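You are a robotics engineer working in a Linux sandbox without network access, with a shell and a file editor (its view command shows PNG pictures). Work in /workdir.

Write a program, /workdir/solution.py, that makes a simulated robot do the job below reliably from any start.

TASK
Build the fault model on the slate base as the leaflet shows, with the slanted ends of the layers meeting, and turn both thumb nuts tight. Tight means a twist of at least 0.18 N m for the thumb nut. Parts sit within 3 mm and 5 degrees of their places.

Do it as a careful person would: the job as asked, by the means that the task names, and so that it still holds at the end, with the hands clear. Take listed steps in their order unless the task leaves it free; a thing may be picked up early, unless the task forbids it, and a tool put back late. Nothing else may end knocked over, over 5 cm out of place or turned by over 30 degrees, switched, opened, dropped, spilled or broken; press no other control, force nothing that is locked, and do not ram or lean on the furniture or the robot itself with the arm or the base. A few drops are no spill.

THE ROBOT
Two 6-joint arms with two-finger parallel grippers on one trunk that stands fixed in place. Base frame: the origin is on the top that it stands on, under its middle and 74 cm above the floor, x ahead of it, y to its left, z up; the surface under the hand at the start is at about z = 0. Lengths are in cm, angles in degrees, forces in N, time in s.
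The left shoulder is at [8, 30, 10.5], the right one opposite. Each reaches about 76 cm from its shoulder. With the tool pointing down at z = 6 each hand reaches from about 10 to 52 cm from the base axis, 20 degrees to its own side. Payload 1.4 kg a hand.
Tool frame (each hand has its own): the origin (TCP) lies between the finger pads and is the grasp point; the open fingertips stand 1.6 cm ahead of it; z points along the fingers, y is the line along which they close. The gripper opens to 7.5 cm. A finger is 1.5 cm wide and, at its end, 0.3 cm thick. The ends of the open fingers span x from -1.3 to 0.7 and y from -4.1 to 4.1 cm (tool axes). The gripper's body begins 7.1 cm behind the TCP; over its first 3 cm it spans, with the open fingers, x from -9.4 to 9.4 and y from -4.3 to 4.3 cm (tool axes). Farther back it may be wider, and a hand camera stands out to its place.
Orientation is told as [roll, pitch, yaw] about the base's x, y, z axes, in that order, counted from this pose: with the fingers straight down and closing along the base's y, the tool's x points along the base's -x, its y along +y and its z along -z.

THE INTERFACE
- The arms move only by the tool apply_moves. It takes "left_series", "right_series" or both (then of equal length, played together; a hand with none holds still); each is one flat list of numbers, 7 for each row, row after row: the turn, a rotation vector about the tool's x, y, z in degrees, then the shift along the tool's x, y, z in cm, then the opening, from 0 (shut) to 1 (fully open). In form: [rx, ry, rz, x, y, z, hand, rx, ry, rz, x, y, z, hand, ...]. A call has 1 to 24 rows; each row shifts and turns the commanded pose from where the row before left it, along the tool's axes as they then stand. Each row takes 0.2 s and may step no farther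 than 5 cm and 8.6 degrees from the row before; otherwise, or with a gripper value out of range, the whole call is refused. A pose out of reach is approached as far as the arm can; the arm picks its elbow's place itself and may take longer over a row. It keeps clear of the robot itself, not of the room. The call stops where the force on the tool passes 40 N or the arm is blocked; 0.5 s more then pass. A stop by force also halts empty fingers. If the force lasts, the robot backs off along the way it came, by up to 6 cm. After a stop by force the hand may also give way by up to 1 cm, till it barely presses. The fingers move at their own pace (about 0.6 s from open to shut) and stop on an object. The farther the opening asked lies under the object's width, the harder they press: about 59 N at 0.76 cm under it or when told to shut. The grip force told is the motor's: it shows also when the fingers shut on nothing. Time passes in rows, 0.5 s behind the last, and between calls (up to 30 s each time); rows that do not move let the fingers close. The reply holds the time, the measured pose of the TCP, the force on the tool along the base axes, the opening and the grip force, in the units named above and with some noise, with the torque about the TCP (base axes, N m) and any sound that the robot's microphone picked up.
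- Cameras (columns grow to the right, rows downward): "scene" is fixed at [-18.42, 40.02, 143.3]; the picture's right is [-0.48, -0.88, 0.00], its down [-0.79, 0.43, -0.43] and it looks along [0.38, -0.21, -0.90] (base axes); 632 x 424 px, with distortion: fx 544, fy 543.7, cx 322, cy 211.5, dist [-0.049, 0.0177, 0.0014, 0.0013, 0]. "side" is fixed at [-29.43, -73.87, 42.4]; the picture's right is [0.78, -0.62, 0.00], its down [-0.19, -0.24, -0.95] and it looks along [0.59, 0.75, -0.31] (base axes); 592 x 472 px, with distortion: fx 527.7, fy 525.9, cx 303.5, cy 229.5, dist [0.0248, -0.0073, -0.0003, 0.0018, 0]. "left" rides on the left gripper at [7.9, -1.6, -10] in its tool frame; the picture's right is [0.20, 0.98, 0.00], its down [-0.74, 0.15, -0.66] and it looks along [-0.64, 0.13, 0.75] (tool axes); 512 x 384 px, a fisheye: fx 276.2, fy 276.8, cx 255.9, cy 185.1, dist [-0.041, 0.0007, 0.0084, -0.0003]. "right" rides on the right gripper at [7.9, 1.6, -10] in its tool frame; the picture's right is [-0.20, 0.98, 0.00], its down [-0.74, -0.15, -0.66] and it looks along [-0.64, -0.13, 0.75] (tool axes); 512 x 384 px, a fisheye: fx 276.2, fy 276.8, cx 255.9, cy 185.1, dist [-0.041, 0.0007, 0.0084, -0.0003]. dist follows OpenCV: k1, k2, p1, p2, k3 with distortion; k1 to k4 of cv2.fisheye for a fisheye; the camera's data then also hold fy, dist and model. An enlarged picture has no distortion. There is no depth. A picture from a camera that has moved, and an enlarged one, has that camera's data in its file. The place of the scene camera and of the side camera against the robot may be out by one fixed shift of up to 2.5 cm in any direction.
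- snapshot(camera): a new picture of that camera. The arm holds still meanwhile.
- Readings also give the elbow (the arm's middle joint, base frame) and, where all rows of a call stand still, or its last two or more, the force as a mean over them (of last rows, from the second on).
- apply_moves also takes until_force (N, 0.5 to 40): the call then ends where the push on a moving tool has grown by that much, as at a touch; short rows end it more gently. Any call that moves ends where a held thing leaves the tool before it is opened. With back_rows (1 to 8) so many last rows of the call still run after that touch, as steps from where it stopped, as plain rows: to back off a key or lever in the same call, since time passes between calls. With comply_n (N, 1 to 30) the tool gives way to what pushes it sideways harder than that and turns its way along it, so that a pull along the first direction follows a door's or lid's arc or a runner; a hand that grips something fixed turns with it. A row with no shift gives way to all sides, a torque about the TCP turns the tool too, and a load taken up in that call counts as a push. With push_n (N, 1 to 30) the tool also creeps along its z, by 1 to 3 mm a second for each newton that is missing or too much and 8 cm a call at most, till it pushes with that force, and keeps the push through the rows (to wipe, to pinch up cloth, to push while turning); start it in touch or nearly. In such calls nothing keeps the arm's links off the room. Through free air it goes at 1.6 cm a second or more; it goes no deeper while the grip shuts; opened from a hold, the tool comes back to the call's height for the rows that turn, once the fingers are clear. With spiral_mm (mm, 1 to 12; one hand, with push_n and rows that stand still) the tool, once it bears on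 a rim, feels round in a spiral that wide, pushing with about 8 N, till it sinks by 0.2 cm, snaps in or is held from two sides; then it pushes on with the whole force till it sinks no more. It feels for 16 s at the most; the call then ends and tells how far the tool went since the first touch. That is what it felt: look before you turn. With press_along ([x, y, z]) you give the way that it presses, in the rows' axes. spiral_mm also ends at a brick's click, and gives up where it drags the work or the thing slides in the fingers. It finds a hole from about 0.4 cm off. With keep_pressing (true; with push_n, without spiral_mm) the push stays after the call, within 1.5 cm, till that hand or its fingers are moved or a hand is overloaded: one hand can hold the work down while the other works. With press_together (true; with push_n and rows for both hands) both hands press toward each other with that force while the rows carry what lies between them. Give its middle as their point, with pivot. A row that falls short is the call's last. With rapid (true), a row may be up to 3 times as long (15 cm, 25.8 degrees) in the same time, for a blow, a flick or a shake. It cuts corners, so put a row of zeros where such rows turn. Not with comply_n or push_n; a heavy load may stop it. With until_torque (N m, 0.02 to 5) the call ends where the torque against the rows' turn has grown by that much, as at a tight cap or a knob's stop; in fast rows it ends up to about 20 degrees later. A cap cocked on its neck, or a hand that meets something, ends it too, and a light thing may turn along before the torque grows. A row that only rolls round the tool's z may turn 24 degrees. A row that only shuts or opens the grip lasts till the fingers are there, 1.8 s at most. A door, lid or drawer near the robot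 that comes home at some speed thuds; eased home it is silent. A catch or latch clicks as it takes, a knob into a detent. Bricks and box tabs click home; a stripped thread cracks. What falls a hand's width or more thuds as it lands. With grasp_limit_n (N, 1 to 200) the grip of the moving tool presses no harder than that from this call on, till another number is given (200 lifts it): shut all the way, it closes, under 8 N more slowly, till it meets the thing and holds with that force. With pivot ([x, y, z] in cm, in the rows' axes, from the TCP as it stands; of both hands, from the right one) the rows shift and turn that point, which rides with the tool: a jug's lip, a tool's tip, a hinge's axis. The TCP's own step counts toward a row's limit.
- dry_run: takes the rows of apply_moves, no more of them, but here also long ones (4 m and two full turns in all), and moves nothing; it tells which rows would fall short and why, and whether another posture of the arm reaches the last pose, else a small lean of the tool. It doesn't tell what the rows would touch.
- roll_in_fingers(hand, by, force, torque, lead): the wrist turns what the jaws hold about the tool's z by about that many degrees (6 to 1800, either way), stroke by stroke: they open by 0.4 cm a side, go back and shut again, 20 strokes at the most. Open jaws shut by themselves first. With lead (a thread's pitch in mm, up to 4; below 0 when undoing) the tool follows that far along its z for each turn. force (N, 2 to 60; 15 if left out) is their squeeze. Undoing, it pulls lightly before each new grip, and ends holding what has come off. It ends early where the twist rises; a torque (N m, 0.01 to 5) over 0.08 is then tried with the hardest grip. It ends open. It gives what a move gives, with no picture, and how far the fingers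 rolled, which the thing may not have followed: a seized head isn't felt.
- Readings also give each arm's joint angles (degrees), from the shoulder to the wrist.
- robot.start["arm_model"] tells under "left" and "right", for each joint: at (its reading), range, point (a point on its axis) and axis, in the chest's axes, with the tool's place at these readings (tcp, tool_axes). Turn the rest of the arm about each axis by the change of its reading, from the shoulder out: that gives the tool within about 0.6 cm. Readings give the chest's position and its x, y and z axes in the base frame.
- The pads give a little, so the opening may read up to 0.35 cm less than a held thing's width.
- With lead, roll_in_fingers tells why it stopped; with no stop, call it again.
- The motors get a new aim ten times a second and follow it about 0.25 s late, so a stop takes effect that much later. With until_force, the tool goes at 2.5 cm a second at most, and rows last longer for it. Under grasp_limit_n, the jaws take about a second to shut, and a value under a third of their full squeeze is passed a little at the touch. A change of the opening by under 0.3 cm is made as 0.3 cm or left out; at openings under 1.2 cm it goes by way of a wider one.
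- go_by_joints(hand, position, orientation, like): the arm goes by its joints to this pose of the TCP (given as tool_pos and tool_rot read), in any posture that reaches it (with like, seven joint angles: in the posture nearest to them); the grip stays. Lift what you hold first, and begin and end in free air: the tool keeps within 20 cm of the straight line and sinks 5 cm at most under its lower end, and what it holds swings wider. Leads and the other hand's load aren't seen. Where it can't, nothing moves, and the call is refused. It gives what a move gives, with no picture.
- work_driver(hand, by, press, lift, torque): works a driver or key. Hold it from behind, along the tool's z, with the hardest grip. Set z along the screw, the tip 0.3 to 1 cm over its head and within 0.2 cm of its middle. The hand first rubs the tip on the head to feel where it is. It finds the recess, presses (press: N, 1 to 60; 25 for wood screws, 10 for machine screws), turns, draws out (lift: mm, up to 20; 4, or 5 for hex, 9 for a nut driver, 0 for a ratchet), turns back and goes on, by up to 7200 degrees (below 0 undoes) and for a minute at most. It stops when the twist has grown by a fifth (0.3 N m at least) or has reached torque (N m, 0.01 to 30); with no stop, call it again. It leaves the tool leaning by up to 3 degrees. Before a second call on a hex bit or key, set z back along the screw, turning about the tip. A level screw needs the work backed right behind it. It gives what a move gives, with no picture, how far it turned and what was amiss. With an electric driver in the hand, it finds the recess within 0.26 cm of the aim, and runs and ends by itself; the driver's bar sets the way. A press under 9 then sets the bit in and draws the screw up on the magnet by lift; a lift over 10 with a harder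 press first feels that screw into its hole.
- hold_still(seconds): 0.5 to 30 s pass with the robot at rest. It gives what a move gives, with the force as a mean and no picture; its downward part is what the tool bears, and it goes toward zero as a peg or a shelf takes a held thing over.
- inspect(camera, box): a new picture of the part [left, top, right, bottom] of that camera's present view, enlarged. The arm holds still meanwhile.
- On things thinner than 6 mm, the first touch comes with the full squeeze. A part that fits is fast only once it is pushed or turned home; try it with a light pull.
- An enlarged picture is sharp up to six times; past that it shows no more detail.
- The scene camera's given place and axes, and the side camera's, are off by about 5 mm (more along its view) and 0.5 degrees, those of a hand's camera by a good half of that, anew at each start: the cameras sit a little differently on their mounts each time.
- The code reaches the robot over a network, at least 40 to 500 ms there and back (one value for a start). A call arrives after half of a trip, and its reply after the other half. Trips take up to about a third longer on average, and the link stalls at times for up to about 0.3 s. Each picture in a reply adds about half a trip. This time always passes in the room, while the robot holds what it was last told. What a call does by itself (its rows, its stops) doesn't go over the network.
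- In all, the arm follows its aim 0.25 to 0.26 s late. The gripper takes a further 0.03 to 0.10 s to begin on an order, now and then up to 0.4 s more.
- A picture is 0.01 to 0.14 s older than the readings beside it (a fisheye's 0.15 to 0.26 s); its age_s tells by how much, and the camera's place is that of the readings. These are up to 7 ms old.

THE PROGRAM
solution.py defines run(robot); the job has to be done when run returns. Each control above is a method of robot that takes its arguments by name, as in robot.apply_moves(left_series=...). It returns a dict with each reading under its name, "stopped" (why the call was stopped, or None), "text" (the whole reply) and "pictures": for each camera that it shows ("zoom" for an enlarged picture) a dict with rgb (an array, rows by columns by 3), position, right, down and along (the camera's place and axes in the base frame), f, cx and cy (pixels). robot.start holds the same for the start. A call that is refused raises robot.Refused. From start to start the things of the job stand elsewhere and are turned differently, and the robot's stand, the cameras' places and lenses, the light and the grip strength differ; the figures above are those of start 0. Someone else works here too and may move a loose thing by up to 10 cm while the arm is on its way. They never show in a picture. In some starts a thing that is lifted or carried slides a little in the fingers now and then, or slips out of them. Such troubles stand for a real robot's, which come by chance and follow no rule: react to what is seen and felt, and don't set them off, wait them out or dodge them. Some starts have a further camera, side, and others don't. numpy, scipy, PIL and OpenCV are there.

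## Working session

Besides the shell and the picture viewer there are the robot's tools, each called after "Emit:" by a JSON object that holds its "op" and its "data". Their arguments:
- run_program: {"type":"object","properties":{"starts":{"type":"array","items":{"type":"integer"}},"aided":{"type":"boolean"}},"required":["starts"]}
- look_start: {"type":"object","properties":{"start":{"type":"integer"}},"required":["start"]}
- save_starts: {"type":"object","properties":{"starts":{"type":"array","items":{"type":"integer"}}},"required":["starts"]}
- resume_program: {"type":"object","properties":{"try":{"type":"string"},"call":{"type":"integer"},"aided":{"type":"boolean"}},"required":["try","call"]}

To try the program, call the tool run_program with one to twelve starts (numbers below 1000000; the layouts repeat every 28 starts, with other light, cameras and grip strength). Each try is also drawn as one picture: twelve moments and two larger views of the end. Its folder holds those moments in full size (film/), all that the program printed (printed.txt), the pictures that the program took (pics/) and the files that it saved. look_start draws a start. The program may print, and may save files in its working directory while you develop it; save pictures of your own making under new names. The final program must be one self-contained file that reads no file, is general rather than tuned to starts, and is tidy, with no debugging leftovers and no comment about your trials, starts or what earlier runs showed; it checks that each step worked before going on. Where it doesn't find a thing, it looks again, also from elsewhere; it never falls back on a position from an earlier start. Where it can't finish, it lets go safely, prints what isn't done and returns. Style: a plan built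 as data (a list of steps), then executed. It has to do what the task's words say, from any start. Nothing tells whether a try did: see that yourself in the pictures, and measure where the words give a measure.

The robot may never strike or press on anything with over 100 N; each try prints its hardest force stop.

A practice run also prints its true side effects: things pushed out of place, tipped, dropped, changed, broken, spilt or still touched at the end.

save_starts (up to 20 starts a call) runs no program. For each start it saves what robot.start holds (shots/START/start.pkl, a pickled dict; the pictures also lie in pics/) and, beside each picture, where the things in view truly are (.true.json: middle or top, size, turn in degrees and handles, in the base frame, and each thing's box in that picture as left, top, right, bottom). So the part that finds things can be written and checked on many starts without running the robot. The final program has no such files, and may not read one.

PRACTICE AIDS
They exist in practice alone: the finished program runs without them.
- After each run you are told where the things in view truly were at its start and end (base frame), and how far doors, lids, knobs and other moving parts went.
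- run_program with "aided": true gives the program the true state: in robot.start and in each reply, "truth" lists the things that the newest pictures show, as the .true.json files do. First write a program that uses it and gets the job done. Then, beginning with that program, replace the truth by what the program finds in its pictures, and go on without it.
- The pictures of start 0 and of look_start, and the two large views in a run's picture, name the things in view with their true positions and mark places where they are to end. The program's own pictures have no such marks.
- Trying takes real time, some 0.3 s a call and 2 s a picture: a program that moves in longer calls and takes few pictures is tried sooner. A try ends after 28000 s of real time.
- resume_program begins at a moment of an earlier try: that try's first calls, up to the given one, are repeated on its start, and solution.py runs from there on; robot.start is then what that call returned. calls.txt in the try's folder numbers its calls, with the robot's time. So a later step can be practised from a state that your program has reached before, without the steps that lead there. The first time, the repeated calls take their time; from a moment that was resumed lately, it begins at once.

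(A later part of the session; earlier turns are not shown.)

```bash
cd /workdir && cat src/i_afind.py src/i_calibrate.py
```

```text
# ---------------------------------------------------------------- finding things

# Colours against that of the table's top, as logarithms: brightness, red over green, green over blue.
TINTS = {"top": (0, 0, 0), "black": (-0.4, -0.02, -0.08), "pink": (0.36, 0.2, -0.03), "red": (-0.2, 0.56, 0.13),
         "blue": (0.02, -0.21, -0.23), "cream": (0.45, 0.01, 0.03), "green": (-0.19, -0.21, 0.39),
         "yellow": (0.11, 0.13, 0.69), "amber": (-0.05, 0.25, 0.45)}
ARM_LENGTH = 72.0


class Survey:
    """Which tint each pixel of a view has, and which pixels show nothing that is known already."""

    def __init__(self, room, view):
        self.room, self.view, self.suspects = room, view, []
        self.pixels = np.stack(np.meshgrid(np.arange(0.0, view.width, 4), np.arange(0.0, view.height, 4)), -1)
        rays = view.rays(self.pixels) @ view.T[:3, :3].T
        self.ground = view.T[:3, 3] + rays * (view.T[2, 3] / np.maximum(-rays[:, 2:], 0.2))
        self.known = ~in_picture(view, self.pixels.reshape(-1, 2), -1)
        for body, T, grow in view.robot + [(body, T, 1.0) for body, T in room.fixtures]:
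            self.cover(body, T, grow)
        ahead = np.linalg.norm(self.ground - (30, 0, 0), axis=1) + 999 * self.known
        near = self.pixels.reshape(-1, 2)[ahead <= max(35, np.percentile(ahead, 15))].astype(int)
        self.top = np.median(np.log(view.levels[near[:, 1], near[:, 0]] + 10), 0)
        self.like = self.likeness(view, 0.7)

    def likeness(self, view, blur):
        """For each tint, an image of how much more like it than like the others each pixel is."""
        light = np.log(cv2.GaussianBlur(view.levels, (0, 0), blur) + 10) - self.top
        colour = np.dstack([light.mean(2), light[..., 0] - light[..., 1], light[..., 1] - light[..., 2]])
        like = {name: 1 / (1e-3 + np.square((colour - tint) * (0.45, 1, 1)).sum(2)) ** 3 for name, tint in TINTS.items()}
        total = sum(like.values())
        return {name: (image / total).astype(np.float32) for name, image in like.items()}

    def shadow(self, body, T, grow):
        back = inv(T)
        return body.hides(apply(back, self.view.T[:3, 3]), apply(back, self.ground), grow)

    def cover(self, body, T, grow):
        self.known |= self.shadow(body, T, grow)

    def match(self, shape, poses):
        """How well a shape's colour fills it, and ends round it, at each pose; and how much of it is in sight."""
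        own = sum(self.like[tint] for tint in shape.tints)
        sight = (~self.known).reshape(self.pixels.shape[:2]).astype(np.float32)
        shares = []
        for points, images in ((shape.inside, [own]), (shape.around, [own, self.like["top"]])):
            pixels = self.view.project(points @ np.swapaxes(poses[:, :3, :3], 1, 2) + poses[:, None, :3, 3])
            seen = sample(sight, pixels / 4) * in_picture(self.view, pixels, 0)
            shares += [seen.mean(1)] + [(sample(image, pixels) * seen).sum(1) / (seen.sum(1) + 1e-6) for image in images]
        visible, filled, _, spilt, bare = shares
        return filled * (1 - spilt) * np.minimum(1, bare / shape.bare + 0.01 / shape.bare), visible

    def likeliest(self, shape, tried):
        """The best match of a shape on the table, away from places already tried: its score and its middle's pose."""
        own, pitch = sum(self.like[tint] for tint in shape.tints), shape.pitch
        grid = np.stack(np.meshgrid(np.arange(0, ARM_LENGTH + 10, pitch), np.arange(-100, 100, pitch), 0), -1)[:, :, 0]
        pixels, places = self.view.project(grid + shape.inside.mean(0) * UP), grid.reshape(-1, 3)
        keep = cdist(places, [arm.kin.foot for arm in self.room.arms]).min(1) < ARM_LENGTH
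        if shape.bare > 0.1:
            keep &= cv2.dilate(sample(own, pixels) * in_picture(self.view, pixels), np.ones((3, 3))).ravel() > 0.5
        for T in tried:
            keep &= np.linalg.norm(places - T[:3, 3], axis=1) > 5 * pitch
        places, best = places[keep], (0.0, None)
        for yaw in shape.headings if len(places) else ():
            poses = np.tile(turn(z=yaw) @ shift(-shape.middle[0]), (len(places), 1, 1))
            poses[:, :3, 3] += places
            score, visible = self.match(shape, poses)
            score *= np.clip(2 * visible / shape.in_sight - 1, 0, 1) * (0.9 + 0.1 * visible)
            if score.max() > best[0]:
                best = (score.max(), flat(*places[score.argmax(), :2], yaw))
        return best

    def identify(self, kin, middle):
        """Find out from an enlarged picture which of some like things lies at a pose, and give it its spot."""
        room, first = self.room, kin[0].shape
        outline = np.vstack([first.around] + [solid.corners for solid in first.solids]) - (first.middle[0], 0, 0)
        view, fits = room.zoom(self.view, apply(middle, outline), 10), []
        doubt = leeway(0.7, 0.7, 5, first.pitch, first.pitch, 0.5)
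        for thing in kin:
            tries, blockers = [], room.blockers(view, thing)
            for swivel in first.ways_round:
                T = middle @ turn(z=swivel) @ shift(-thing.shape.middle[0])
                tries.append(locate(view, thing.shape, inv(view.T) @ T, doubt, blockers))
            fit = max(tries, key=lambda fit: fit.score + fit.evidence(thing.shape) / 2)
            fit.world = view.T @ fit.T
            fits.append((fit.merit(thing.shape) - 1e-6 * thing.placed, thing, fit))
        _, thing, fit = max(fits, key=lambda entry: entry[0])
        note_fit(view, thing, fit)  # dev
        log("    identify", thing.name, *["%.2f/%.3f" % (f.score, f.evidence(t.shape)) for _, t, f in fits])  # dev
        if fit.count >= 20 and fit.score > (thing.shape.clear if fit.evidence(thing.shape) > 0.03 else 0.85):
            if thing.spot:
                next(other for other in kin if not other.spot).spot = thing.spot
            room.pin(view, thing, fit)
            for other in kin:
                if other.spot and 0 < np.linalg.norm(other.centre - thing.centre) < 2.2:
                    other.spot = None
            for body, T in room.bodies([other for other in room.things if thing not in (other, other.base)]):
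                self.cover(body, T, 0.2)

    def patches(self, lost):
        """Points on the table, on things or by the rods, where a lost thing's colour is seen but not accounted for."""
        room, shape, known = self.room, lost.shape, self.known.copy()
        places = dots(np.arange(0, ARM_LENGTH + 10, 0.7), np.arange(-100, 100, 0.7), 0)
        places = places[cdist(places, [arm.kin.foot for arm in room.arms]).min(1) < ARM_LENGTH]
        tops = np.zeros(len(places))
        for thing in filter(lambda thing: thing.placed, room.things):
            solid = thing.shape.solid
            if thing is room.leaflet or (thing is not room.base and set(thing.shape.tints) & set(shape.tints)):
                known |= self.shadow(solid, thing.T, 0.2)
            elif thing.base:
                known &= self.known | ~self.shadow(solid, thing.T, -0.2)
            if room.base in (thing, thing.base):
                under = solid.hides(thing.shape.middle + 999 * UP, apply(inv(thing.T), places))
                tops = np.maximum(tops, under * apply(thing.T, solid.corners)[:, 2].max())
        levels = [places + tops[:, None] * UP] + [places[(tops > 0) & (tops < z - 2)] + z * UP for z in (6.5, 11)]
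        places, odds = np.vstack(levels) + shape.top / 2 * UP, np.repeat((1.0, 0.7, 0.8), list(map(len, levels)))
        own, sight = sum(self.like[tint] for tint in shape.tints), np.float32(~known).reshape(self.pixels.shape[:2])
        shares = []
        for radius in np.array([0.1, 0.3, 0.6, 1.5]) * shape.width:
            pixels = self.view.project(places[:, None] + arc_marks((0, 0, 0), radius, 12)[:, :3])
            shares.append((sample(own, pixels) * sample(sight, pixels / 4) * in_picture(self.view, pixels)).mean(1))
        filled = np.mean(shares[:3], 0)
        score = odds * filled * (filled > 0.35) * (1 - 0.7 * shares[3])
        score /= 1 + np.square((places - lost.tumbled_at)[:, :2] / 30).sum(1)
        for eye, point in lost.looks:
            score[np.linalg.norm(places - point, axis=1) < 0.6 * shape.width] *= 0.4 if gap(eye, self.view.T)[0] < 3 else 0.9
        while score.max() > 0.1:
            best = places[score.argmax()]
            score[np.linalg.norm(places - best, axis=1) < 0.8 * shape.width] = 0
            yield best

    def make_out(self, thing, point):
        """Fit a tumbled thing in an enlarged picture round a point.

        Gives the picture, and for either way up the best worth, fit and shape; a true fit is worth 1.1 or more.
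        """
        room, shape = self.room, thing.shape
        view = room.close_up(self.view, point, np.ptp(shape.solid.corners[:, 0]) / 2 + 0.8 * shape.width)
        like, bodies = self.likeness(view, 3.0), room.bodies([thing])
        colour = 2 * sum(like[tint] for tint in shape.tints) - 1
        distance = np.linalg.norm(point - view.T[:3, 3])
        span = 0.8 * shape.width * view.f[0] / distance
        poses = inv(view.T) @ shift(*point) @ shape.attitudes() @ shift(*-shape.middle)
        level = poses[(view.T @ poses)[:, 2, 2] > 0.999]
        starts = [S for some, count in ((poses, 12), (level, 2))
                  for S in search_edges(view, shape, some, span, (), span / 22, count, colour)]
        fits = tumbled_fits(view, shape, starts, room.blockers(view, thing))
        covered = np.array([coverage(view, way_up, fit.T, colour)[0] for fit, way_up in fits])
        best = {}
        for (fit, way_up), share in zip(fits, covered / max(covered.max(), 0.2 * span ** 2)):
            points = moved(view.T @ fit.T, way_up.balls)
            sunk = -min(points[:, 2].min(), clearance(points, bodies).min()) - 0.15 - 0.003 * distance
            worth = (fit.score + min(fit.evidence(way_up), 0.12)) * min(1, fit.count / 50) + 0.3 * share - 0.15 * max(sunk, 0)
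            if worth > best.get(way_up.upside_down, (-math.inf,))[0]:
                best[way_up.upside_down] = worth, fit, way_up
        found = sorted(best.values(), key=lambda entry: -entry[0])
        note_fit(view, thing, found[0][1])  # dev
        log("    make out", thing.name, point, *["%.2f/%.2f%s" % (w, f.score, "U" * s.upside_down) for w, f, s in found], apply(view.T @ found[0][1].T, shape.middle), round(tilt_of(view.T @ found[0][1].T)))  # dev
        return view, found

    def find_tumbled(self, thing):
        most = 1.05
        for point in itertools.islice(self.patches(thing), 3 if self.view.arm else 6):
            view, ((worth, fit, shape), _) = self.make_out(thing, point)
            thing.looks.append((self.view.T, point))
            if worth > 0.85:
                self.suspects.append(point * (1, 1, 0))
            if worth > most:
                most, thing.shape = worth, shape
                self.room.lay(view, thing, fit)
            if most > 1.18:
                break

    def run(self):
        """Forget the spots that are seen to be empty, and look for all that is missing."""
        room = self.room
        for thing in room.loose():
            if not thing.spot and thing.tumbled_at is not None:
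                self.find_tumbled(thing)
            if thing.spot and not lies_flat(thing.T):
                self.cover(thing.shape.solid, thing.T, 0.5)
        for thing in room.layers + room.nuts:
            if thing.spot:
                near = np.array([shift(x, y) @ thing.T for x in (-0.5, 0, 0.5) for y in (-0.5, 0, 0.5)])
                score, visible = self.match(thing.shape, near)
                if visible.min() > 0.95 and score.max() < 0.3 and not thing.looks:
                    log("    gone", thing.name, score.max())  # dev
                    thing.forget()
        for body, T in room.bodies():
            self.cover(body, T, 0.2)
        for name in dict.fromkeys(thing.kind for thing in room.missing()):
            kin, tried = [thing for thing in room.loose() if thing.kind == name], []
            while len(tried) < 5 and not all(thing.spot for thing in kin):
                score, middle = max((self.likeliest(thing.shape, tried) for thing in kin), key=lambda entry: entry[0])
                if score < 0.4:
                    break
                log("    candidate", name, round(score, 2), middle[:2, 3], round(yaw_of(middle)))  # dev
                self.identify(kin, middle)
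                tried.append(middle)
                if score > 0.55:
                    self.suspects.append(middle[:3, 3])

    def explains(self, points):
        """Whether the view shows bare table at each of some points."""
        pixels = self.view.project(points)[None]
        return ((sample(cv2.blur(self.like["top"], (5, 5)), pixels) > 0.7) & in_picture(self.view, pixels))[0]


def park(arm):
    """Swing an arm out to its own side."""
    if abs(arm.q[0] - 95 * arm.outward) > 5 or arm.tool[2, 3] < 12:
        arm.travel(arm.at_polar(95 * arm.outward, 24, 14, 0, -8))


def glance(room, arm=None):
    """See, without moving, whether things still lie where they did, and where they are if not."""
    views = [room.snapshot(each) for each in dict.fromkeys([arm, None])]
    if arm:
        room.learn_from(views[0])
    Survey(room, views[-1]).run()
    if arm and room.missing():
        Survey(room, views[0]).run()


def lookouts(room, arm, suits=lambda T: True):
    """Some free poses over the table to look from."""
    rng, found, obstacles = np.random.default_rng(0), [], room.fixed() + room.bodies()
    for _ in range(20000):
        T = arm.at_polar(*rng.uniform((-110, 16, 8, -110, -40, -12), (110, 45, 24, 110, 10, 12)))
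        if (suits(T) and room.table.height(T[:3, 3]) < 10 and arm.margin(T) > 7
                and arm.leeway([T], hand_balls(FULL_OPENING), obstacles + room.guarded) > 5):
            found.append(T)
            if len(found) == 80:
                break
    return found


def well_seen(T, points):
    """Which points on the table the camera of a hand at pose T sees steeply, and not behind the fingers."""
    rays = apply(inv(T), points) - CAMERA * (1, 0, 1)
    distance = np.linalg.norm(rays, axis=1)
    rays /= distance[:, None]
    return ((distance < 50) & (rays @ (-0.64, 0, 0.77) > 0.8) & (rays @ (-0.75, 0, 0.66) < 0.93)
            & (rays @ T[2, :3] < -0.6))


def search(room, wanted):
    """Look for all that is missing, from above and then from the hands, till the wanted things are found."""
    cells = dots(np.arange(3, ARM_LENGTH, 3.0), np.arange(-90, 91, 3.0), 0)
    unseen, suspected = np.ones(len(cells)), np.zeros(len(cells), bool)

    def look(arm=None):
        survey = Survey(room, room.snapshot(arm))
        survey.run()
        room.mark_table()
        unseen[survey.explains(cells)] *= 0.2
        for place in survey.suspects:
            near = np.linalg.norm(cells - place, axis=1) < 5
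            unseen[near & ~suspected], suspected[near] = 10, True
        unseen[clearance(np.c_[cells, np.zeros(len(cells))], room.bodies()) < 2] = 0
        log("   missing", [thing.name for thing in room.missing()])  # dev
        return not set(wanted) & set(room.missing())

    for arm in room.arms:
        park(arm)
    if look():
        return True
    views = [(arm, T, well_seen(T, cells)) for arm in room.arms for T in lookouts(room, arm)]
    for _ in range(min(14, len(views))):
        worth = unseen / (1 + np.maximum(room.table.height(cells), 0) / 6) ** 2
        arm, T, seen = views.pop(int(np.argmax([worth @ seen for _, _, seen in views])))
        park(room.other(arm))
        arm.aperture = arm.aperture if arm.load else FULL_OPENING
        if arm.leeway([T], arm.cargo(), room.obstacles(arm)) > 3:
            arm.travel(T, 3.0)
            if look(arm) or look():
                return True
        unseen[seen] *= 0.1
    return False


def find(room, *things):
    """Make sure that the places of some things are known."""
    if set(things) & set(room.missing()) and not search(room, things):
        lost = [thing for thing in things if not thing.placed]
        for thing in set(lost) - {room.base, room.leaflet} if room.base.placed else ():
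            thing.tumbled_at = room.base.centre
        raise Trouble("not found: " + ", ".join(thing.name for thing in lost))


def in_full_view(T, point):
    """Whether the camera of a hand at pose T has a point close by and ahead of the fingers."""
    ray = apply(inv(T), point) - CAMERA * (1, 0, 1)
    return 0.9 * np.linalg.norm(ray) < ray @ (-0.35, 0, 0.94) < 40


def close_looks(room, thing):
    """Arms and poses from which a thing is seen well, the best first and each from a new side."""
    centre, face = thing.centre, apply(thing.T, thing.shape.inside) + 0.3 * UP
    normal, bodies, looks = thing.T[:3, 2] + UP, [(body, inv(T)) for body, T in room.bodies([thing])], []
    for arm in room.arms:
        for T in lookouts(room, arm, functools.partial(in_full_view, point=centre)):
            eye = apply(T, CAMERA * (1, 0, 1))
            distance = np.linalg.norm(eye - centre)
            hidden = np.any([body.hides(apply(back, eye), apply(back, face)) for body, back in bodies], 0)
            hidden = hidden | [not in_full_view(T, point) for point in face]
            steep = min(0.85, (eye - centre) @ normal / distance / np.linalg.norm(normal))
            looks.append([steep - 0.6 * hidden.mean() - abs(distance - 20) / 50, arm, T, eye])
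    while looks:
        _, arm, T, eye = looks.pop(int(np.argmax([look[0] for look in looks])))
        for look in looks:
            look[0] -= max(0.0, 0.5 - np.linalg.norm(look[3] - eye) / 30)
        yield arm, T


def examine(room, thing):
    """Find out from close by how a tumbled thing lies, and which way up."""
    best, upright = {}, 0.0
    for arm, T in itertools.islice(close_looks(room, thing), 5):
        park(room.other(arm))
        arm.aperture = FULL_OPENING
        arm.travel(T, 3.0)
        view, ((worth, fit, shape), (rival, _, _)) = Survey(room, room.snapshot(arm)).make_out(thing, thing.centre)
        if worth > 1.05:
            upright += (rival - worth if shape.upside_down else worth - rival)
            if worth > best.get(shape.upside_down, (0,))[0]:
                best[shape.upside_down] = worth, view, fit, shape
            worth, view, fit, thing.shape = best.get(upright < 0, best[shape.upside_down])
            room.lay(view, thing, fit)
            if abs(upright) > 0.25 and worth > 1.15:
                break
    if not best:
        thing.spot = None
        raise Trouble("the %s can't be made out" % thing.name)
    thing.tumbled_at = None
    note_lie(room, thing)  # dev
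    seats = [thing.shape.seat] if thing in room.layers else [shift(x, 0, NUT_STARTS) for x in (-INNER_ROD, INNER_ROD)]
    for seat in seats if not thing.shape.upside_down else ():
        if thing.shape.is_seated(inv(room.base.T @ seat) @ thing.T):
            thing.spot, thing.base, thing.seat = None, room.base, seat
# ---------------------------------------------------------------- getting to know the arms


def calibrate(room, arm):
    """Look at the base from the poses where the arm's model is least sure."""
    find(room, room.base, room.leaflet)
    park(room.other(arm))

    def doubt(T):
        q = arm.joints(T)
        eye = HandEye(arm.model, q, 0.0, arm.kin.forward(q))
        C, J = eye.model()
        J = adjoint(inv(C)) @ J * np.array([0.2, 0.2, 0.2, 1, 1, 1])[:, None]
        return np.trace(J @ room.estimate.covariance[np.ix_(eye.index, eye.index)] @ J.T)

    poses, seen = lookouts(room, arm, functools.partial(in_full_view, point=room.base.centre)), 0
    for _ in range(min(12, len(poses))):
        T = poses.pop(int(np.argmax([doubt(T) / (60 + arm.span(arm.q, arm.joints(T))) for T in poses])))
        arm.travel(T, 4.0 if seen < 2 else 2.5)
        view = room.snapshot(arm)
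        fit = room.fit(view, room.base, room.base.spot)
        if fit.count >= 60 and fit.score > 0.68:
            room.estimate.record(view.eye, room.base.spot, fit)
            room.estimate.solve()
            room.learn_from(view, [room.base])
            seen += 1
        if seen == 7:
            return
    room.base.spot, arm.model = None, arm.new_model()
    raise Trouble("the %s hand's camera doesn't find the base" % arm.side)


def see_base(room, view):
    """The base's pose as a hand's camera has it."""
    fit = room.fit(view, room.base, room.base.spot)
    if fit.count < 30:
        return room.base.T
    if fit.score < 0.42:
        room.base.spot = None
        raise Trouble("the base is not where it was")
    room.estimate.record(view.eye, room.base.spot, fit)
    room.estimate.solve()
    view.T = view.eye.model()[0]
    note_base(room, view.T @ fit.T)  # dev
    return view.T @ fit.T


def label_vote(room, view):
    """Above zero if the label seems to be at the base's -y: it is brighter than the slate beside it."""
    T = see_base(room, view)
    T = inv(view.T) @ T
    side, levels = np.sign(inv(T)[1, 3]), []
    for xs in (np.linspace(-4.5, 4.5, 12), (-12, -10.5, -9, -7.5, 7.5, 9, 10.5, 12)):
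        points = apply(T, np.vstack([dots(xs, [side * 5.95], z) for z in (0.8, 1.1, 1.4)]))
        points = points[unhidden(view, points, room.blockers(view, room.base))]
        if len(points) < 9:
            return 0.0
        levels.append(np.percentile(sample(view.levels, view.pixels(points)[None]).mean(2), 60))
    log("   label", side, math.log((levels[0] + 10) / (levels[1] + 10)))  # dev
    return -side * np.clip(math.log((levels[0] + 10) / (levels[1] + 10)) / 0.28 - 1, -1, 1)


def read_label(room):
    """Look at a long face of the base, and turn the base's frame so that the label is at -y."""
    find(room, room.base)
    base, votes = room.base.T, 0.0

    def faces_side(T):
        eye = apply(inv(base) @ T, CAMERA * (1, 0, 1))
        face = np.array([0, math.copysign(6, eye[1]), 1])
        return abs(eye[1]) - 6 > 0.45 * np.linalg.norm(eye - face) and in_full_view(T, apply(base, face))

    for arm in reversed(room.arms):
        for T in lookouts(room, arm, faces_side)[:4]:
            park(room.other(arm))
            arm.travel(T)
            votes += label_vote(room, room.snapshot(arm))
            if abs(votes) > 1.5:
                room.base.spot = room.base.spot if votes > 0 else room.base.spot.turned_round()
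                room.base.shape.headings = yaw_of(room.base.T) + np.arange(-80, 81, 10)
                return
    raise Trouble("the base's label can't be made out")
```

```bash
cd /workdir && cat src/j_skills.py src/k_layers.py
```

```text
# ---------------------------------------------------------------- taking and putting down

LIFT = 4.5
IN_FINGERS = leeway(1.5, 3, 1.5, 0.4, 0.2, 0.3)


def lifted(arm, low):
    """The pose from which a hand goes down to a low one; None if it is out of reach."""
    poses = (arm.eased(shift(z=LIFT) @ low, most=12, spare=spare) for spare in (SPARE + 4, SPARE))
    return next((T for T in poses if T is not None), None)


def can_take(room, arm, thing, T, grasp, spare):
    """The jaws' aperture with which an arm can take a thing at pose T, or put it there; else None.

    It needs spare degrees in the joints, and a fifth of that in cm all round.
    """
    low = T @ grasp
    high = lifted(arm, low) if arm.margin(low) >= SPARE + spare else None
    if high is None:
        return None
    poses, obstacles = [low, blend(low, high, 0.4), high], room.fixtures + room.bodies([thing])
    for aperture in thing.shape.apertures:
        if arm.leeway(poses, hand_balls(aperture), obstacles, False) > 0.2 * spare:
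            return aperture if arm.allows(poses, spare < 3) else None
    return None


def approach(room, arm, thing, above, aperture):
    """Go to a pose above a thing and make sure of its place."""
    park(room.other(arm))
    arm.aperture = aperture
    arm.travel(above)
    view = room.snapshot(arm)
    found = room.refind(view, thing)
    room.learn_from(view, [thing])
    if room.missing():
        Survey(room, view).run()
    if not found:
        raise Trouble("the %s is not as it seemed" % thing.name)


def pick(room, arm, thing, grasp, aperture):
    """Take a thing and lift it; False if a close look shows that this grasp won't do."""
    approach(room, arm, thing, lifted(arm, thing.T @ grasp), aperture)
    aperture, low = can_take(room, arm, thing, thing.T, grasp, -0.7), thing.T @ grasp
    if not aperture:
        return False
    arm.aperture = min(arm.aperture, aperture)
    arm.line(lifted(arm, low))
    arm.line(shift(z=0.5) @ low)
    arm.settle(shift(z=0.5) @ low, 0.2, 0.25)
    arm.line(low)
    if arm.tool[2, 3] > low[2, 3] + 0.6:
        raise Trouble("something is in the way beside the %s" % thing.name)
    arm.settle(low, 0.25, 0.13)
    arm.set_jaws(0.0)
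    if abs(arm.opening - thing.shape.width) > 0.5:
        raise Trouble("the fingers missed the %s" % thing.name)
    arm.load, arm.grasp, thing.spot = thing, inv(thing.T) @ arm.tool, None
    arm.grasp = grasp @ shift(*(inv(grasp) @ arm.grasp)[:3, 3] * (1, 0, 1))
    arm.line(lifted(arm, low))
    if not room.see_load(room.snapshot(arm), IN_FINGERS):
        raise Trouble("the %s lies badly in the fingers" % thing.name)
    note_grasp(arm, grasp)  # dev
    return True


def space_round(room, thing, T):
    return clearance(moved(T, thing.shape.balls), room.fixtures + room.bodies([thing])).min()


def put_down(room, arm, T, aperture):
    thing, low = arm.load, T @ arm.grasp
    arm.travel(lifted(arm, low))
    glance(room, arm)
    if space_round(room, thing, T) < 0.4 or not can_take(room, arm, thing, T, arm.grasp, -1.0):
        raise Trouble("the place for the %s is no longer free" % thing.name)
    arm.line(shift(z=0.5) @ low)
    arm.settle(shift(z=0.5) @ low, 0.3, 0.2)
    arm.line(shift(z=-0.1) @ low)
    if arm.tool[2, 3] > low[2, 3] + 0.5:
        raise Trouble("something lies under the %s" % thing.name)
    arm.set_jaws(aperture)
    arm.load, thing.spot = None, Spot(room.estimate, T, 0.4, 2.0)
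    arm.line(lifted(arm, low))


def holds(room, thing, grasps, T, spare, arms=None):
    """The ways (arm, grasp, aperture) to hold a thing at pose T, in the order of the grasps."""
    for grasp, arm in itertools.product(grasps, arms or room.arms):
        aperture = can_take(room, arm, thing, T, grasp, spare)
        if aperture:
            yield arm, grasp, aperture


def resting_places(room, thing, now, ways, spare):
    """Free poses on the table for a thing, those on its way to the base first, each with a way to put it there."""
    start, goal = apply(now, thing.shape.middle), room.base.centre
    grid = dots(np.arange(12, 50, 3.0), np.arange(-60, 61, 3.0), 0)
    grid = grid[room.table.height(grid) < -4]
    space = clearance(np.c_[grid + UP, np.zeros(len(grid))], room.fixtures + room.bodies([thing]))
    cost = np.linalg.norm(grid - start, axis=1) + np.linalg.norm(grid - goal, axis=1) - 5 * np.minimum(space, 8)
    for k in np.argsort(cost):
        for swivel in (0, 25, -25, 50, -50, 75, -75, 100, -100, 130, -130, 160, -160) if space[k] > 4 else ():
            T = flat(*grid[k, :2], yaw_of(now) + swivel) @ shift(-thing.shape.middle[0])
            near = [way for way in ways if way[0].margin(T @ way[1]) > SPARE + spare]
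            if near and space_round(room, thing, T) > 1.5:
                yield T, (way for arm, grasp, _ in near for way in holds(room, thing, [grasp], T, spare, [arm]))


def set_down(room, arm):
    """Put whatever a hand holds on a free place on the table."""
    for spare in (6.0, 2.0):
        for T, ways in resting_places(room, arm.load, arm.tool @ inv(arm.grasp), [(arm, arm.grasp, None)], spare):
            for _, _, aperture in ways:
                return put_down(room, arm, T, aperture)
    raise Trouble("there is no place to put the %s down" % arm.load.name)


def bring(room, thing, arm, grasps, spare):
    """Put a thing down where an arm can take it with one of some grasps, or nearer to that; whether a hand could."""
    carrying = thing.shape.carrying_grasps()
    ways = list(itertools.islice(holds(room, thing, carrying, thing.T, spare), 12))

    def final(T, room_to_spare):
        return any(holds(room, thing, grasps[:3], T, room_to_spare, [arm]))

    def halfway(T, room_to_spare):
        return abs(T[1, 3]) < 15 and T[0, 3] < 35 and any(holds(room, thing, carrying[:4], T, room_to_spare, [arm]))

    for suits, there in ((final, 8.0), (final, 5.0), (halfway, 5.0), (halfway, 3.0)) if ways else ():
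        for T, carriers in resting_places(room, thing, thing.T, ways, there - 1):
            for carrier, grasp, aperture in carriers if suits(T, there) else ():
                log("  bring", thing.name, carrier.side, suits.__name__, spare, there, thing.centre, round(yaw_of(thing.T)), "->", T[:2, 3], round(yaw_of(T)))  # dev
                if pick(room, carrier, thing, grasp, can_take(room, carrier, thing, thing.T, grasp, spare)):
                    put_down(room, carrier, T, aperture)
                return True
    return False


def shove(room, thing):
    """Slide a thing with the sides of the fingers to where a hand can take it; whether there was a way to."""
    others, shape = room.fixtures + room.bodies([thing]), thing.shape
    for distance, heading in itertools.product((6, 4, 9), (90, -90, 0, 180)):
        frame = thing.T @ shift(shape.middle[0]) @ turn(z=heading)
        slide = shift(*frame[:3, 0] * distance)
        if (min(space_round(room, thing, blend(thing.T, slide @ thing.T, t)) for t in (0.5, 1)) < 0.3
                or not any(holds(room, thing, shape.carrying_grasps(), slide @ thing.T, 3.0))):
            continue
        aperture = 5.0 if heading % 180 and shape.has_ends else shape.width / 2.5
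        for arm, lean, way in itertools.product(room.arms, (0, 20, 35, 45, -20), (1, -1)):
            for behind in np.arange(2, 12, 0.5):
                start = frame @ grasp_pose(-behind, 0.35, lean, way)
                if clearance(moved(start, hand_balls(aperture)), [(shape.solid, thing.T)]).min() > 0.8:
                    break
            path = [lifted(arm, start), start, shift(*frame[:3, 0] * 0.8) @ slide @ start, lifted(arm, slide @ start)]
            if (all(T is not None and arm.margin(T) >= SPARE + 2 for T in path)
                    and arm.leeway(path, hand_balls(aperture), others, False) > 0.5 and arm.allows(path, True)):
                log("  shove", thing.name, arm.side, distance, heading, lean, way, behind)  # dev
                approach(room, arm, thing, path[0], aperture)
                correction = thing.T @ shift(shape.middle[0]) @ turn(z=heading) @ inv(frame)
                for T in path[1:]:
                    arm.line(arm.eased(correction @ T), 1.5)
                thing.spot = Spot(room.estimate, slide @ thing.T, 1.0, 6.0)
                return True
    return False


def fetch(room, thing, arm, grasps):
    """Get a thing into a hand with one of some grasps, moving it first where that is needed."""
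    for _ in range(6):
        for spare in (4.0, 2.0, 0.0):
            way = next(holds(room, thing, grasps, thing.T, spare, [arm]), None)
            if way and pick(room, arm, thing, *way[1:]):
                return
            if way or bring(room, thing, arm, grasps, spare) or (spare == 2.0 and shove(room, thing)):
                break
        else:
            raise Trouble("the %s is out of reach" % thing.name)
    raise Trouble("the %s can't be taken the right way" % thing.name)
# ---------------------------------------------------------------- putting a layer on its rods

HOVER = INNER_TOP + 1.5
LET_GO = WIDTH + 1.6


def on_rods(arm, seat, grasp, height, most=14.0):
    """The tool's pose that holds a layer's underside at a height, right over a seat."""
    at = shift(z=height - seat[2, 3]) @ seat
    return arm.eased(at @ grasp, at[:3, 3], most)


def release_height(room, arm, layer, grasp):
    """How low a layer can be brought before the hand would touch a rod or the other block."""
    below = [thing for thing in room.layers if thing.base and thing.shape.side == layer.shape.side]
    obstacles = [entry for entry in room.bodies([layer] + below) if entry[0] is not room.base.shape.solid]
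    for height in np.arange(layer.shape.floor + 0.1, INNER_TOP - 2, 0.4):
        T = on_rods(arm, room.base.T @ layer.shape.seat, grasp, height, 4)
        if T is not None and arm.leeway([T], hand_balls(LET_GO), obstacles) > 0.25:
            return height
    return None


def builder(room, layer):
    """The arm on the side of a layer's square end, with the grasps that let it go on the rods, best first."""
    shape, seat, found = layer.shape, room.base.T @ layer.shape.seat, []
    arm = room.arms[int(seat[1, 0] < 0)]
    for lean, along in itertools.product((30, 25, 35, 20, 40), (0.0, 1.0, 2.0, 3.0)):
        grasp = grasp_pose(along, shape.top / 5, lean)
        hover, entry = on_rods(arm, seat, grasp, HOVER), on_rods(arm, seat, grasp, INNER_TOP)
        low = None if hover is None or entry is None else release_height(room, arm, layer, grasp)
        if low is not None:
            tilt = tilt_of(entry @ inv(grasp))
            cost = (low - shape.floor) + 0.6 * tilt + abs(lean - 30) / 10 + 0.2 * abs(along - shape.middle[0])
            found.append((cost, grasp))
    if not found:
        raise Trouble("no hand can bring the %s onto its rods" % layer.name)
    found.sort(key=lambda entry: entry[0])
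    return arm, [grasp for cost, grasp in found if cost < found[0][0] + 1.2]


def aim_at_rods(room, arm):
    """Measure the load and the base in one picture; gives the base's pose as this arm now has it."""
    view = room.snapshot(arm)
    base = see_base(room, view)
    if not room.see_load(view, IN_FINGERS):
        raise Trouble("the %s lies badly in the fingers" % arm.load.name)
    return base


def come_over(arm, at):
    """Bring the load close over a rod's tip; at gives the tool's pose for a depth below the tip."""
    for height, across in ((0.8, 0.12), (0.35, 0.06)):
        arm.line(at(-height))
        arm.settle(at(-height), across, 0.18)


def feel_in(arm, at, depth, needed):
    """Lower the load onto a rod, in widening circles under a light push if it bears on the tip; whether it went on."""
    def sunk():
        log("   feel", depth, arm.tool[:3, 3] - at(depth)[:3, 3], arm.room.reading[arm.side + "_force"])  # dev
        return depth - (arm.tool[2, 3] - at(depth)[2, 3]) > needed

    arm.line(at(depth), 0.3)
    if sunk():
        return True
    for radius in (0.2, 0.35, 0.5, 0.65):
        arm.follow([turn(z=360 * t) @ shift(radius + 0.15 * t) @ turn(z=-360 * t) @ at(depth) for t in np.linspace(0, 1, 10)])
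        if sunk():
            break
    arm.follow([at(depth)] * 2)
    return sunk()


def thread_on(room, arm):
    layer = arm.load
    arm.travel(on_rods(arm, room.base.T @ layer.shape.seat, arm.grasp, HOVER), 1.5)
    for _ in range(3):
        seat = aim_at_rods(room, arm) @ layer.shape.seat
        note_truth(room, arm, "hover")  # dev

        def at(depth):
            return on_rods(arm, seat, arm.grasp, INNER_TOP - depth)

        come_over(arm, at)
        note_truth(room, arm, "entry")  # dev
        if feel_in(arm, at, 0.8, 0.35) and feel_in(arm, at, 1.8, 1.3):
            break
        arm.line(at(INNER_TOP - HOVER), 1.0)
    else:
        room.base.spot = None
        raise Trouble("the %s doesn't go onto its rods" % layer.name)
    note_truth(room, arm, "in")  # dev
    deepest = INNER_TOP - release_height(room, arm, layer, arm.grasp)
    for stretch in np.array_split(np.linspace(1.8, deepest, 2 + int(deepest / 0.7))[1:], 1 + int(deepest / 3.5)):
        arm.follow([at(depth) for depth in stretch])
        miss = at(stretch[-1])[:3, 3] - arm.tool[:3, 3]
        log("   lag", miss, room.reading[arm.side + "_force"], "left", INNER_TOP - stretch[-1] - layer.shape.floor)  # dev
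        if miss[2] < -1.0:
            arm.line(at(stretch[-1] + miss[2] + 0.3))
            break
    note_truth(room, arm, "low")  # dev
    arm.set_jaws(LET_GO)
    arm.load, layer.base, layer.seat = None, room.base, layer.shape.seat
    arm.line(arm.eased(shift(*seat[:3, 0] * 2.5 + 1.5 * UP) @ arm.tool @ shift(z=-2.5)))
    note_truth(room, arm, "released", layer)  # dev


def check_seat(room, arm, layer):
    """Make sure that a layer lies flat on the one below it."""
    shape = layer.shape
    if np.linalg.norm(arm.tool[:3, 3] - layer.centre) > 12:
        park(room.other(arm))
        arm.aperture = FULL_OPENING
        arm.travel(on_rods(arm, layer.T, grasp_pose(2.0, 0.0, 30), HOVER))
    view = room.snapshot(arm)
    seat = see_base(room, view) @ shape.seat
    fit = locate(view, shape, inv(view.T) @ seat, leeway(2, 2, 2, 0.2, 0.2, 0.3), room.blockers(view, layer))
    note_fit(view, layer, fit)  # dev
    miss = offset(seat, view.T @ fit.T)
    log("   seat", miss, round(fit.score, 2), fit.count)  # dev
    if fit.count < 20 or fit.score < 0.5 or abs(miss[5]) > 0.35 or np.hypot(*miss[:2]) > 4:
        layer.base = None
        raise Trouble("the %s is not in its place" % layer.name)


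def build_layer(room, layer):
    glance(room)
    find(room, room.base, layer)
    arm, grasps = builder(room, layer)
    if not layer.base:
        fetch(room, layer, arm, grasps)
        thread_on(room, arm)
    check_seat(room, arm, layer)
```

```bash
cd /workdir && cat src/l_nuts.py src/m_plan.py src/x_dev.py src/x_drop.py
```

```text
# ---------------------------------------------------------------- the thumb nuts

NUT_OPEN = 4.2
NUT_HOVER = 2.5
PITCH = 0.1
TWIST_AIM, TWIST_ENOUGH = 0.38, 0.27


class Swing:
    """How the nearer arm holds a nut on an inner rod, and how far it can turn it in one stroke."""

    def __init__(self, room, side):
        self.rod = apply(room.base.T, (side * INNER_ROD, 0, 0))
        self.arm = arm = min(room.arms, key=lambda arm: arm.polar(shift(*self.rod))[1])
        self.bearing = arm.polar(shift(*self.rod))[0]
        obstacles = room.fixtures + room.bodies([room.base] + room.layers + room.nuts)

        def free(grasp, heading):
            poses = [self.at(height, heading) @ grasp for height in (MODEL_TOP, INNER_TOP)]
            return min(map(arm.margin, poses)) > SPARE + 1 and arm.leeway(poses, hand_balls(NUT_OPEN), obstacles) > 1.0

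        ways = []
        for lean in (20, 30, 40):
            grasp = grasp_pose(-0.1, 0.3, lean)
            ends = [way * max([0, *itertools.takewhile(lambda angle: free(grasp, way * angle), range(0, 86, 5))])
                    for way in (1, -1)]
            ways.append((ends[0] - ends[1] - 2 * lean, ends, grasp))
        _, (self.first, self.last), self.grasp = max(ways, key=lambda way: way[0])
        if self.first - self.last < 30:
            raise Trouble("no hand can turn a nut on that rod")

    def at(self, height, heading):
        """The pose of a nut on the rod."""
        return flat(*self.rod[:2], self.bearing + 180 + heading, height)

    def arc(self, height, start, end, grasp, step=8.3):
        return [self.at(height, heading) @ grasp for heading in np.linspace(start, end, 1 + math.ceil(abs(end - start) / step))[1:]]


def see_nut_in_hand(room, arm):
    view = room.close_up(room.snapshot(arm), (arm.tool @ inv(arm.grasp))[:3, 3] - 0.7 * UP, 3.8)
    if not room.see_load(view, IN_FINGERS):
        raise Trouble("the nut lies badly in the fingers")
    arm.grasp = turn(z=-yaw_of(arm.grasp)) @ arm.grasp
    return view


def set_nut_on(room, side):
    swing = Swing(room, side)
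    arm = swing.arm
    if not any(nut.spot for nut in room.nuts):
        find(room, next(nut for nut in room.nuts if not nut.base))
    nut = min((nut for nut in room.nuts if nut.spot), key=lambda nut: arm.polar(nut.T)[1])
    facing = arm.polar(nut.T)[0] + 180 - yaw_of(nut.T)
    fetch(room, nut, arm, [turn(z=facing + angle) @ swing.grasp for angle in sorted(range(-105, 106, 15), key=abs)])
    arm.grasp = turn(z=-yaw_of(arm.grasp)) @ arm.grasp
    for heading in (0.7 * swing.first, 0.2 * swing.first, 0.5 * swing.first, 0.0):
        def at(depth):
            T = swing.at(INNER_TOP - depth, heading)
            return arm.eased(T @ arm.grasp, T[:3, 3])

        arm.travel(at(-NUT_HOVER), 1.0)
        aim_at_rods(room, arm)
        view, stud = see_nut_in_hand(room, arm), Stud(side)
        fit = room.fit(view, room.base, room.base.spot, leeway(0, 0, 0, 0.15, 0.15, 0), stud)
        if fit.count < 16 or fit.score < stud.clear:
            continue
        swing.rod = view.on_plane(view.pixels(apply(fit.T, stud.middle)), INNER_TOP)[0]
        log("   rod", swing.rod, apply(fit.world, stud.middle), apply(room.base.T, stud.middle), "swing", swing.first, swing.last)  # dev
        come_over(arm, at)
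        if feel_in(arm, at, 0.9, 0.22):
            see_nut_in_hand(room, arm)
            height = (arm.tool @ inv(arm.grasp))[2, 3]
            log("   nut at", height)  # dev
            if height < INNER_TOP - 0.2:
                break
        arm.line(at(-NUT_HOVER), 1.0)
    else:
        raise Trouble("the nut doesn't go onto its rod")
    arm.trim = np.zeros(3)
    arm.follow(swing.arc(NUT_STARTS - 0.4, heading, swing.last, arm.grasp))
    arm.set_jaws(NUT_OPEN)
    arm.load, nut.base, nut.seat = None, room.base, shift(side * INNER_ROD, 0, NUT_STARTS)


def look_at_nut(room, swing, nut):
    """Measure where a nut stands on its rod, and how high."""
    view = room.close_up(room.snapshot(swing.arm), nut.centre, 3.0)
    fit = room.fit(view, nut, Guess(swing.at(nut.seat[2, 3], 0)), leeway(0.3, 0.3, 1, 0.3, 0.3, 0.3))
    if fit.count < 30 or fit.score < nut.shape.clear:
        nut.base = None
        raise Trouble("the nut is not on its rod")
    log("   nut seen", fit.world[:3, 3], "thought", swing.rod, nut.seat[2, 3])  # dev
    swing.rod, nut.seat[2, 3] = fit.world[:3, 3], np.clip(fit.world[2, 3], MODEL_TOP, NUT_STARTS)


def stroke(room, swing, height):
    """Grip the nut and turn it once, in short steps when it gets hard; gives the heading reached and the twist."""
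    arm = swing.arm

    def twist():
        return room.reading[arm.side + "_wrist_torque"][2]

    rows = arm.jaw_row(0.0) + arm.rows(swing.arc(height, swing.first, swing.last, swing.grasp))
    stopped = arm.send(rows, until_torque=0.2)
    heading, most = wrap(yaw_of(arm.tool @ inv(swing.grasp)) - swing.bearing - 180), twist()
    if abs(arm.opening - 2 * NUT_RADIUS) > 0.4:
        raise Trouble("the fingers are off the nut")
    while stopped and most < TWIST_AIM and heading > swing.last + 4:
        heading -= 8
        arm.follow([swing.at(height, heading) @ swing.grasp])
        most = max(most, twist())
        log("     step", heading, twist())  # dev
    log("   stroke", room.reading["time_s"], stopped, round(heading), round(height, 2), room.reading[arm.side + "_force"], room.reading[arm.side + "_wrist_torque"], arm.opening, room.reading[arm.side + "_gripper_force"])  # dev
    arm.set_jaws(NUT_OPEN)
    return heading, most


def nut_on(room, side):
    return next((nut for nut in room.nuts if nut.base and nut.seat[0, 3] * side > 0), None)


def turn_tight(room, side):
    swing = Swing(room, side)
    arm, nut = swing.arm, nut_on(room, side)
    if gap(arm.tool, swing.at(nut.seat[2, 3], swing.last) @ swing.grasp)[0] > 1.5:
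        park(room.other(arm))
        arm.aperture = NUT_OPEN
        arm.travel(arm.eased(swing.at(HOVER + 1, 0) @ swing.grasp), 1.5)
        look_at_nut(room, swing, nut)
        arm.line(swing.at(nut.seat[2, 3], 0) @ swing.grasp, 1.0)
    heading = wrap(yaw_of(arm.tool @ inv(swing.grasp)) - swing.bearing - 180)
    trim, twists = np.zeros(3), [0.0]
    while twists[-1] < TWIST_AIM and min(twists[-2:]) < TWIST_ENOUGH:
        if len(twists) > 50:
            raise Trouble("the nut doesn't get tight")
        arm.trim = trim
        arm.follow(swing.arc(nut.seat[2, 3], heading, swing.first, swing.grasp))
        if len(twists) % 5 == 1:
            look_at_nut(room, swing, nut)
        height = nut.seat[2, 3]
        arm.settle(swing.at(height, swing.first) @ swing.grasp, 0.15, 0.15, 3)
        trim, arm.trim = arm.trim, np.zeros(3)
        heading, twist = stroke(room, swing, height - 0.05)
        nut.seat[2, 3] = max(MODEL_TOP, height - PITCH * (swing.first - heading) / 360)
        twists.append(twist)
    look_at_nut(room, swing, nut)
    arm.line(arm.eased(shift(z=2.5) @ arm.tool), 1.0)
    if nut.seat[2, 3] > MODEL_TOP + 0.25:
        raise Trouble("the nut binds before it is down")


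def fasten(room, side):
    glance(room)
    find(room, room.base)
    if not nut_on(room, side):
        set_nut_on(room, side)
    turn_tight(room, side)
# ---------------------------------------------------------------- the job

ATTEMPTS = 8


def draw_back(room, arm):
    """Open a hand that holds nothing, and lift it straight out of the work."""
    thing = arm.load
    if thing and abs(arm.opening - thing.shape.width) > 0.6:
        print("The %s has left the fingers." % thing.name)
        arm.load = None
        if thing in room.layers and room.base.placed:
            miss = offset(room.base.T @ thing.shape.seat, arm.tool @ inv(arm.grasp))
            if np.hypot(*miss[3:5]) < 1.0 and miss[5] + thing.shape.floor < INNER_TOP:
                thing.base, thing.seat = room.base, thing.shape.seat
    if not arm.load and arm.aperture == 0:
        arm.set_jaws(min(FULL_OPENING, arm.opening + 1.5))
    at_rods = not room.base.placed or np.hypot(*(arm.tool[:2, 3] - room.base.centre[:2])) < 17
    rise = (HOVER if at_rods else LIFT) + FINGER_REACH + 0.5 - arm.tool[2, 3]
    if rise > 0.5:
        arm.trim, start = np.zeros(3), arm.tool
        pivot = (start @ inv(arm.grasp) if arm.load else start)[:3, 3]
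        path = [arm.eased(shift(z=z) @ start, pivot + z * UP) for z in np.linspace(0, rise, 2 + int(rise / 1.2))[1:]]
        arm.follow([T for T in path if T is not None])


def recover(room):
    """Get both hands empty and clear of the work, and see anew where things are."""
    room.rest(1.0)
    for arm in room.arms:
        draw_back(room, arm)
    search(room, [room.base])
    for arm in room.arms:
        if arm.load:
            room.see_load(room.snapshot(arm), 9 * IN_FINGERS)
            set_down(room, arm)
            park(arm)


def look_round(room):
    for arm in room.arms:
        draw_back(room, arm)
    find(room, room.base, room.leaflet)


def find_parts(room):
    if room.missing():
        search(room, room.missing())


def stand_clear(room):
    for arm in room.arms:
        park(arm)


def make_plan(room):
    """The steps in the leaflet's order, each as its words, what does it, and with what."""
    return ([("find the base and the leaflet", look_round, ())]
            + [("get to know the %s arm" % arm.side, calibrate, (arm,)) for arm in room.arms]
            + [("read the base's label", read_label, ()), ("find the parts", find_parts, ())]
            + [("put the %s on its rods" % layer.name, build_layer, (layer,)) for layer in room.layers]
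            + [("screw the %s thumb nut tight" % name, fasten, (side,)) for name, side in (("left", -1), ("right", 1))]
            + [("take the hands clear", stand_clear, ())])


def perform(room, words, action, arguments):
    """Carry out a step, beginning anew with empty hands after any trouble; whether it worked."""
    for attempt in range(ATTEMPTS):
        log("==", words, attempt, room.reading["time_s"], "real", round(time.time() - DEV["t0"]))  # dev
        try:
            if attempt:
                recover(room)
            action(room, *arguments)
            return True
        except Exception as trouble:
            print("Trouble with the step to %s: %s" % (words, trouble))
            log("TROUBLE", room.reading["time_s"], trouble if isinstance(trouble, Trouble) else traceback.format_exc())  # dev
            checkpoint(room)  # dev
    return False


def run(robot):
    room = Room(robot)
    plan = make_plan(room)
    for number, step in enumerate(plan):
        if not perform(room, *step):
            perform(room, "let go", recover, ())
            print("Not done: " + "; ".join(words for words, _, _ in plan[number:]) + ".")
            return
        checkpoint(room)  # dev
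    print("The fault model is built and both thumb nuts are tight.")
import pickle, time, traceback
np.set_printoptions(precision=2,suppress=True,linewidth=190)
LOG=open('log.txt','w')
DEV={'n':0,'room':None}
def log(*a): print(*a,file=LOG,flush=True)
def note_move(arm,reply,stopped):
    heard=[l for l in reply['text'].split('\n') if l and ('reach' in l or not l.startswith(('left','right','time_s','chest','truth','stopped')))]
    if stopped or heard: log('   !!',reply['time_s'],arm.side,stopped,heard)
def note_fit(view,thing,fit):
    if not hasattr(view,'fits'): view.fits=[]
    view.fits.append((thing.name,fit))
    if not hasattr(view,'no'):
        DEV['n']+=1; view.no=DEV['n']
    if not fit.count: return
    if not hasattr(view,'canvas'): view.canvas=cv2.resize(view.rgb,None,fx=2,fy=2,interpolation=cv2.INTER_CUBIC)
    px=view.pixels(apply(fit.T,fit.marks[:,:3]))
    for p,s in zip(px,fit.found):
        cv2.circle(view.canvas,tuple(int(round(v*16)) for v in ((p+0.5)*2-0.5)),16,(0,255,0) if s>0.4 else (255,0,0),-1,cv2.LINE_AA,4)
    cv2.putText(view.canvas,'%.2f'%fit.score,tuple(int(v) for v in px.mean(0)*2),0,0.6,(255,255,0),2)
    cv2.imwrite('fit_%03d.jpg'%view.no,view.canvas[...,::-1],[cv2.IMWRITE_JPEG_QUALITY,80])
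    log('      fit',view.no,view.arm.side if view.arm else 'scene',thing.name,round(fit.score,2),fit.count)
def note_grasp(arm,grasp):
    log('   in hand',offset(inv(grasp),inv(arm.grasp)),'opening',arm.opening)
def note_truth(room,arm,tag,thing=None):
    if tag!="released": return
    if 'truth' not in room.robot.start: return
    thing=thing or arm.load
    r=room.robot.snapshot(camera=arm.side)
    W=arm.tool@inv(arm.grasp) if arm.load else thing.T
    B=[t for t in r['truth'] if t['name']=='slate base']
    c=apply(W,thing.shape.middle)
    ts=[t for t in r['truth'] if t['name']==' '.join(thing.name.split()[-2:])]
    if ts and B:
        t=min(ts,key=lambda t:np.linalg.norm(t['centre']-c)); TB=flat(*B[0]['centre'][:2],yaw_of(room.base.T))
        log('   truth',tag,'est',apply(inv(room.base.T),c),round(tilt_of(W),1),'true',apply(inv(TB),t['centre']),t['tilt'],'base',B[0]['centre'],B[0]['yaw'],B[0]['tilt'],'t',room.reading['time_s'])
def from_truth(room,things):
    nuts=list(room.nuts)
    for t in things:
        T=flat(*t['centre'][:2],t['yaw'])
        if t['name']=='slate base': room.base.spot=Spot(room.estimate,T,0.3,1)
        elif t['name']=='leaflet': room.leaflet.spot=Spot(room.estimate,T,0.3,1)
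        elif t['name']=='thumb nut' and nuts: nuts.pop(0).spot=Spot(room.estimate,T,0.3,1)
        elif t['name'].endswith(' layer'):
            l=min([l for l in room.layers if l.shape.colour==t['name'].split()[0]],key=lambda l:abs(SQUARE_END-min(l.shape.ends)-t['size'][0]))
            l.spot=Spot(room.estimate,T@turn(z=180 if l.shape.side<0 else 0)@shift(-l.shape.middle[0]),0.3,1)
def note_base(room,T): log('   base local',offset(room.base.T,T))
def save_room(room,name):
    class P(pickle.Pickler):
        def persistent_id(s,o): return o.__name__ if isinstance(o,type) and globals().get(o.__name__) is o else ('ROBOT' if o is room.robot else None)
    room.reading={k:v for k,v in room.reading.items() if k!='pictures'}
    P(open(name,'wb')).dump(room); log('saved',name,'t',room.reading['time_s'])
def load_room(robot,name):
    class U(pickle.Unpickler):
        def persistent_load(s,k): return robot if k=='ROBOT' else globals()[k]
    room=U(open(name,'rb')).load()
    for t in room.things:
        t.tumbled=getattr(t,"tumbled",False); fresh=Layer(t.shape.side,t.shape.level,t.shape.upside_down) if isinstance(t.shape,Layer) else Nut(t.shape.upside_down) if isinstance(t.shape,Nut) else type(t.shape)()
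        t.shape.__dict__=fresh.__dict__
    room.guarded=[(b,np.eye(4)) for b in guarded_bodies([a.kin.foot for a in room.arms])]
    for a in room.arms:
        if not hasattr(a,'refused'): a.refused=np.zeros((0,6))
    return room
def truth_search(room):
    ts=[t for t in room.robot.snapshot(camera='scene')['truth'] if t['name']!='thumb nut' or (abs(t['centre'][1])<75 and 0<t['centre'][0]<70)]
    nuts=[n for n in room.nuts if not n.base]
    for t in ts:
        T=flat(*t['centre'][:2],t['yaw'])
        if t['centre'][2]>2: continue
        if t['name']=='thumb nut' and nuts: nuts.pop(0).spot=Spot(room.estimate,T,0.3,1)
        elif t['name'].endswith(' layer'):
            l=min([l for l in room.layers if l.shape.colour==t['name'].split()[0]],key=lambda l:abs(SQUARE_END-min(l.shape.ends)-t['size'][0]))
            T=T@turn(z=180 if l.shape.side<0 else 0)@shift(-l.shape.middle[0])
            if not l.spot or gap(T,l.T)[0]>0.8: l.spot=Spot(room.estimate,T,0.3,1); log('  refound',l.name,t['centre'],t['tilt'])
DEV['t0']=time.time()
def checkpoint(room):
    room.rest(); DEV['cp']=DEV.get('cp',0)+1
    save_room(room,'room%02d.pkl'%DEV['cp'])
import builtins
def print(*a,**k):
    if 'file' in k: return builtins.print(*a,**k)
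    s=' '.join(map(str,a))
    if s.startswith('The fault') or s.startswith('Not done'): builtins.print(s[:90])
    else: log('PRINT',s)
DEV.update(rng=None,dropped=set(),hazard=1/55)
_send=Arm.send
def true_of(room,thing,near):
    ts=[t for t in room.robot.snapshot(camera='scene')['truth'] if t['name']==thing.kind]
    if thing in room.layers: ts=[t for t in ts if abs(max(t['size'])-(SQUARE_END-min(thing.shape.ends)))<0.12] or ts
    return [(t['centre'],t['yaw'],t.get('tilt')) for t in ts]
def send(self,rows,**options):
    if DEV['rng'] is None: DEV['rng']=np.random.default_rng(int(abs(sum(self.room.robot.start['left_tool_pos'])*1000)))
    thing=self.load
    if thing and self.aperture==0 and thing not in DEV['dropped'] and len(rows)>1:
        k=DEV['rng'].geometric(DEV['hazard']*(1 if len(rows)>3 else 0.3))
        if k<=len(rows):
            DEV['dropped'].add(thing)
            rows=rows[:k-1]+[(r[0][:6]+[(thing.shape.width+0.7)/7.5],*r[1:]) for r in rows[k-1:k+1]]
            _send(self,rows); self.room.rest(1.0); _send(self,self.jaw_row(0.0))
            log('DROP',thing.name,self.tool[:3,3],'rel',apply(inv(self.room.base.T),self.tool[:3,3])); DEV['last']=thing
            return 'the held thing left the tool'
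    return _send(self,rows,**options)
Arm.send=send
_recover=recover
def recover(room):
    try: _recover(room)
    finally:
        thing=DEV.pop('last',None)
        if thing and 'truth' in room.robot.start: log('LANDED',thing.name,true_of(room,thing,None),'found',thing.placed)
ATTEMPTS=3
def run(robot):
    room=Room(robot)
    for step in make_plan(room):
        if not perform(room,*step):
            log('SKIPPED',step[0]); perform(room,'let go',recover,())
            DEV['skips']=DEV.get('skips',0)+1
            if DEV['skips']>3: return
        checkpoint(room)
```

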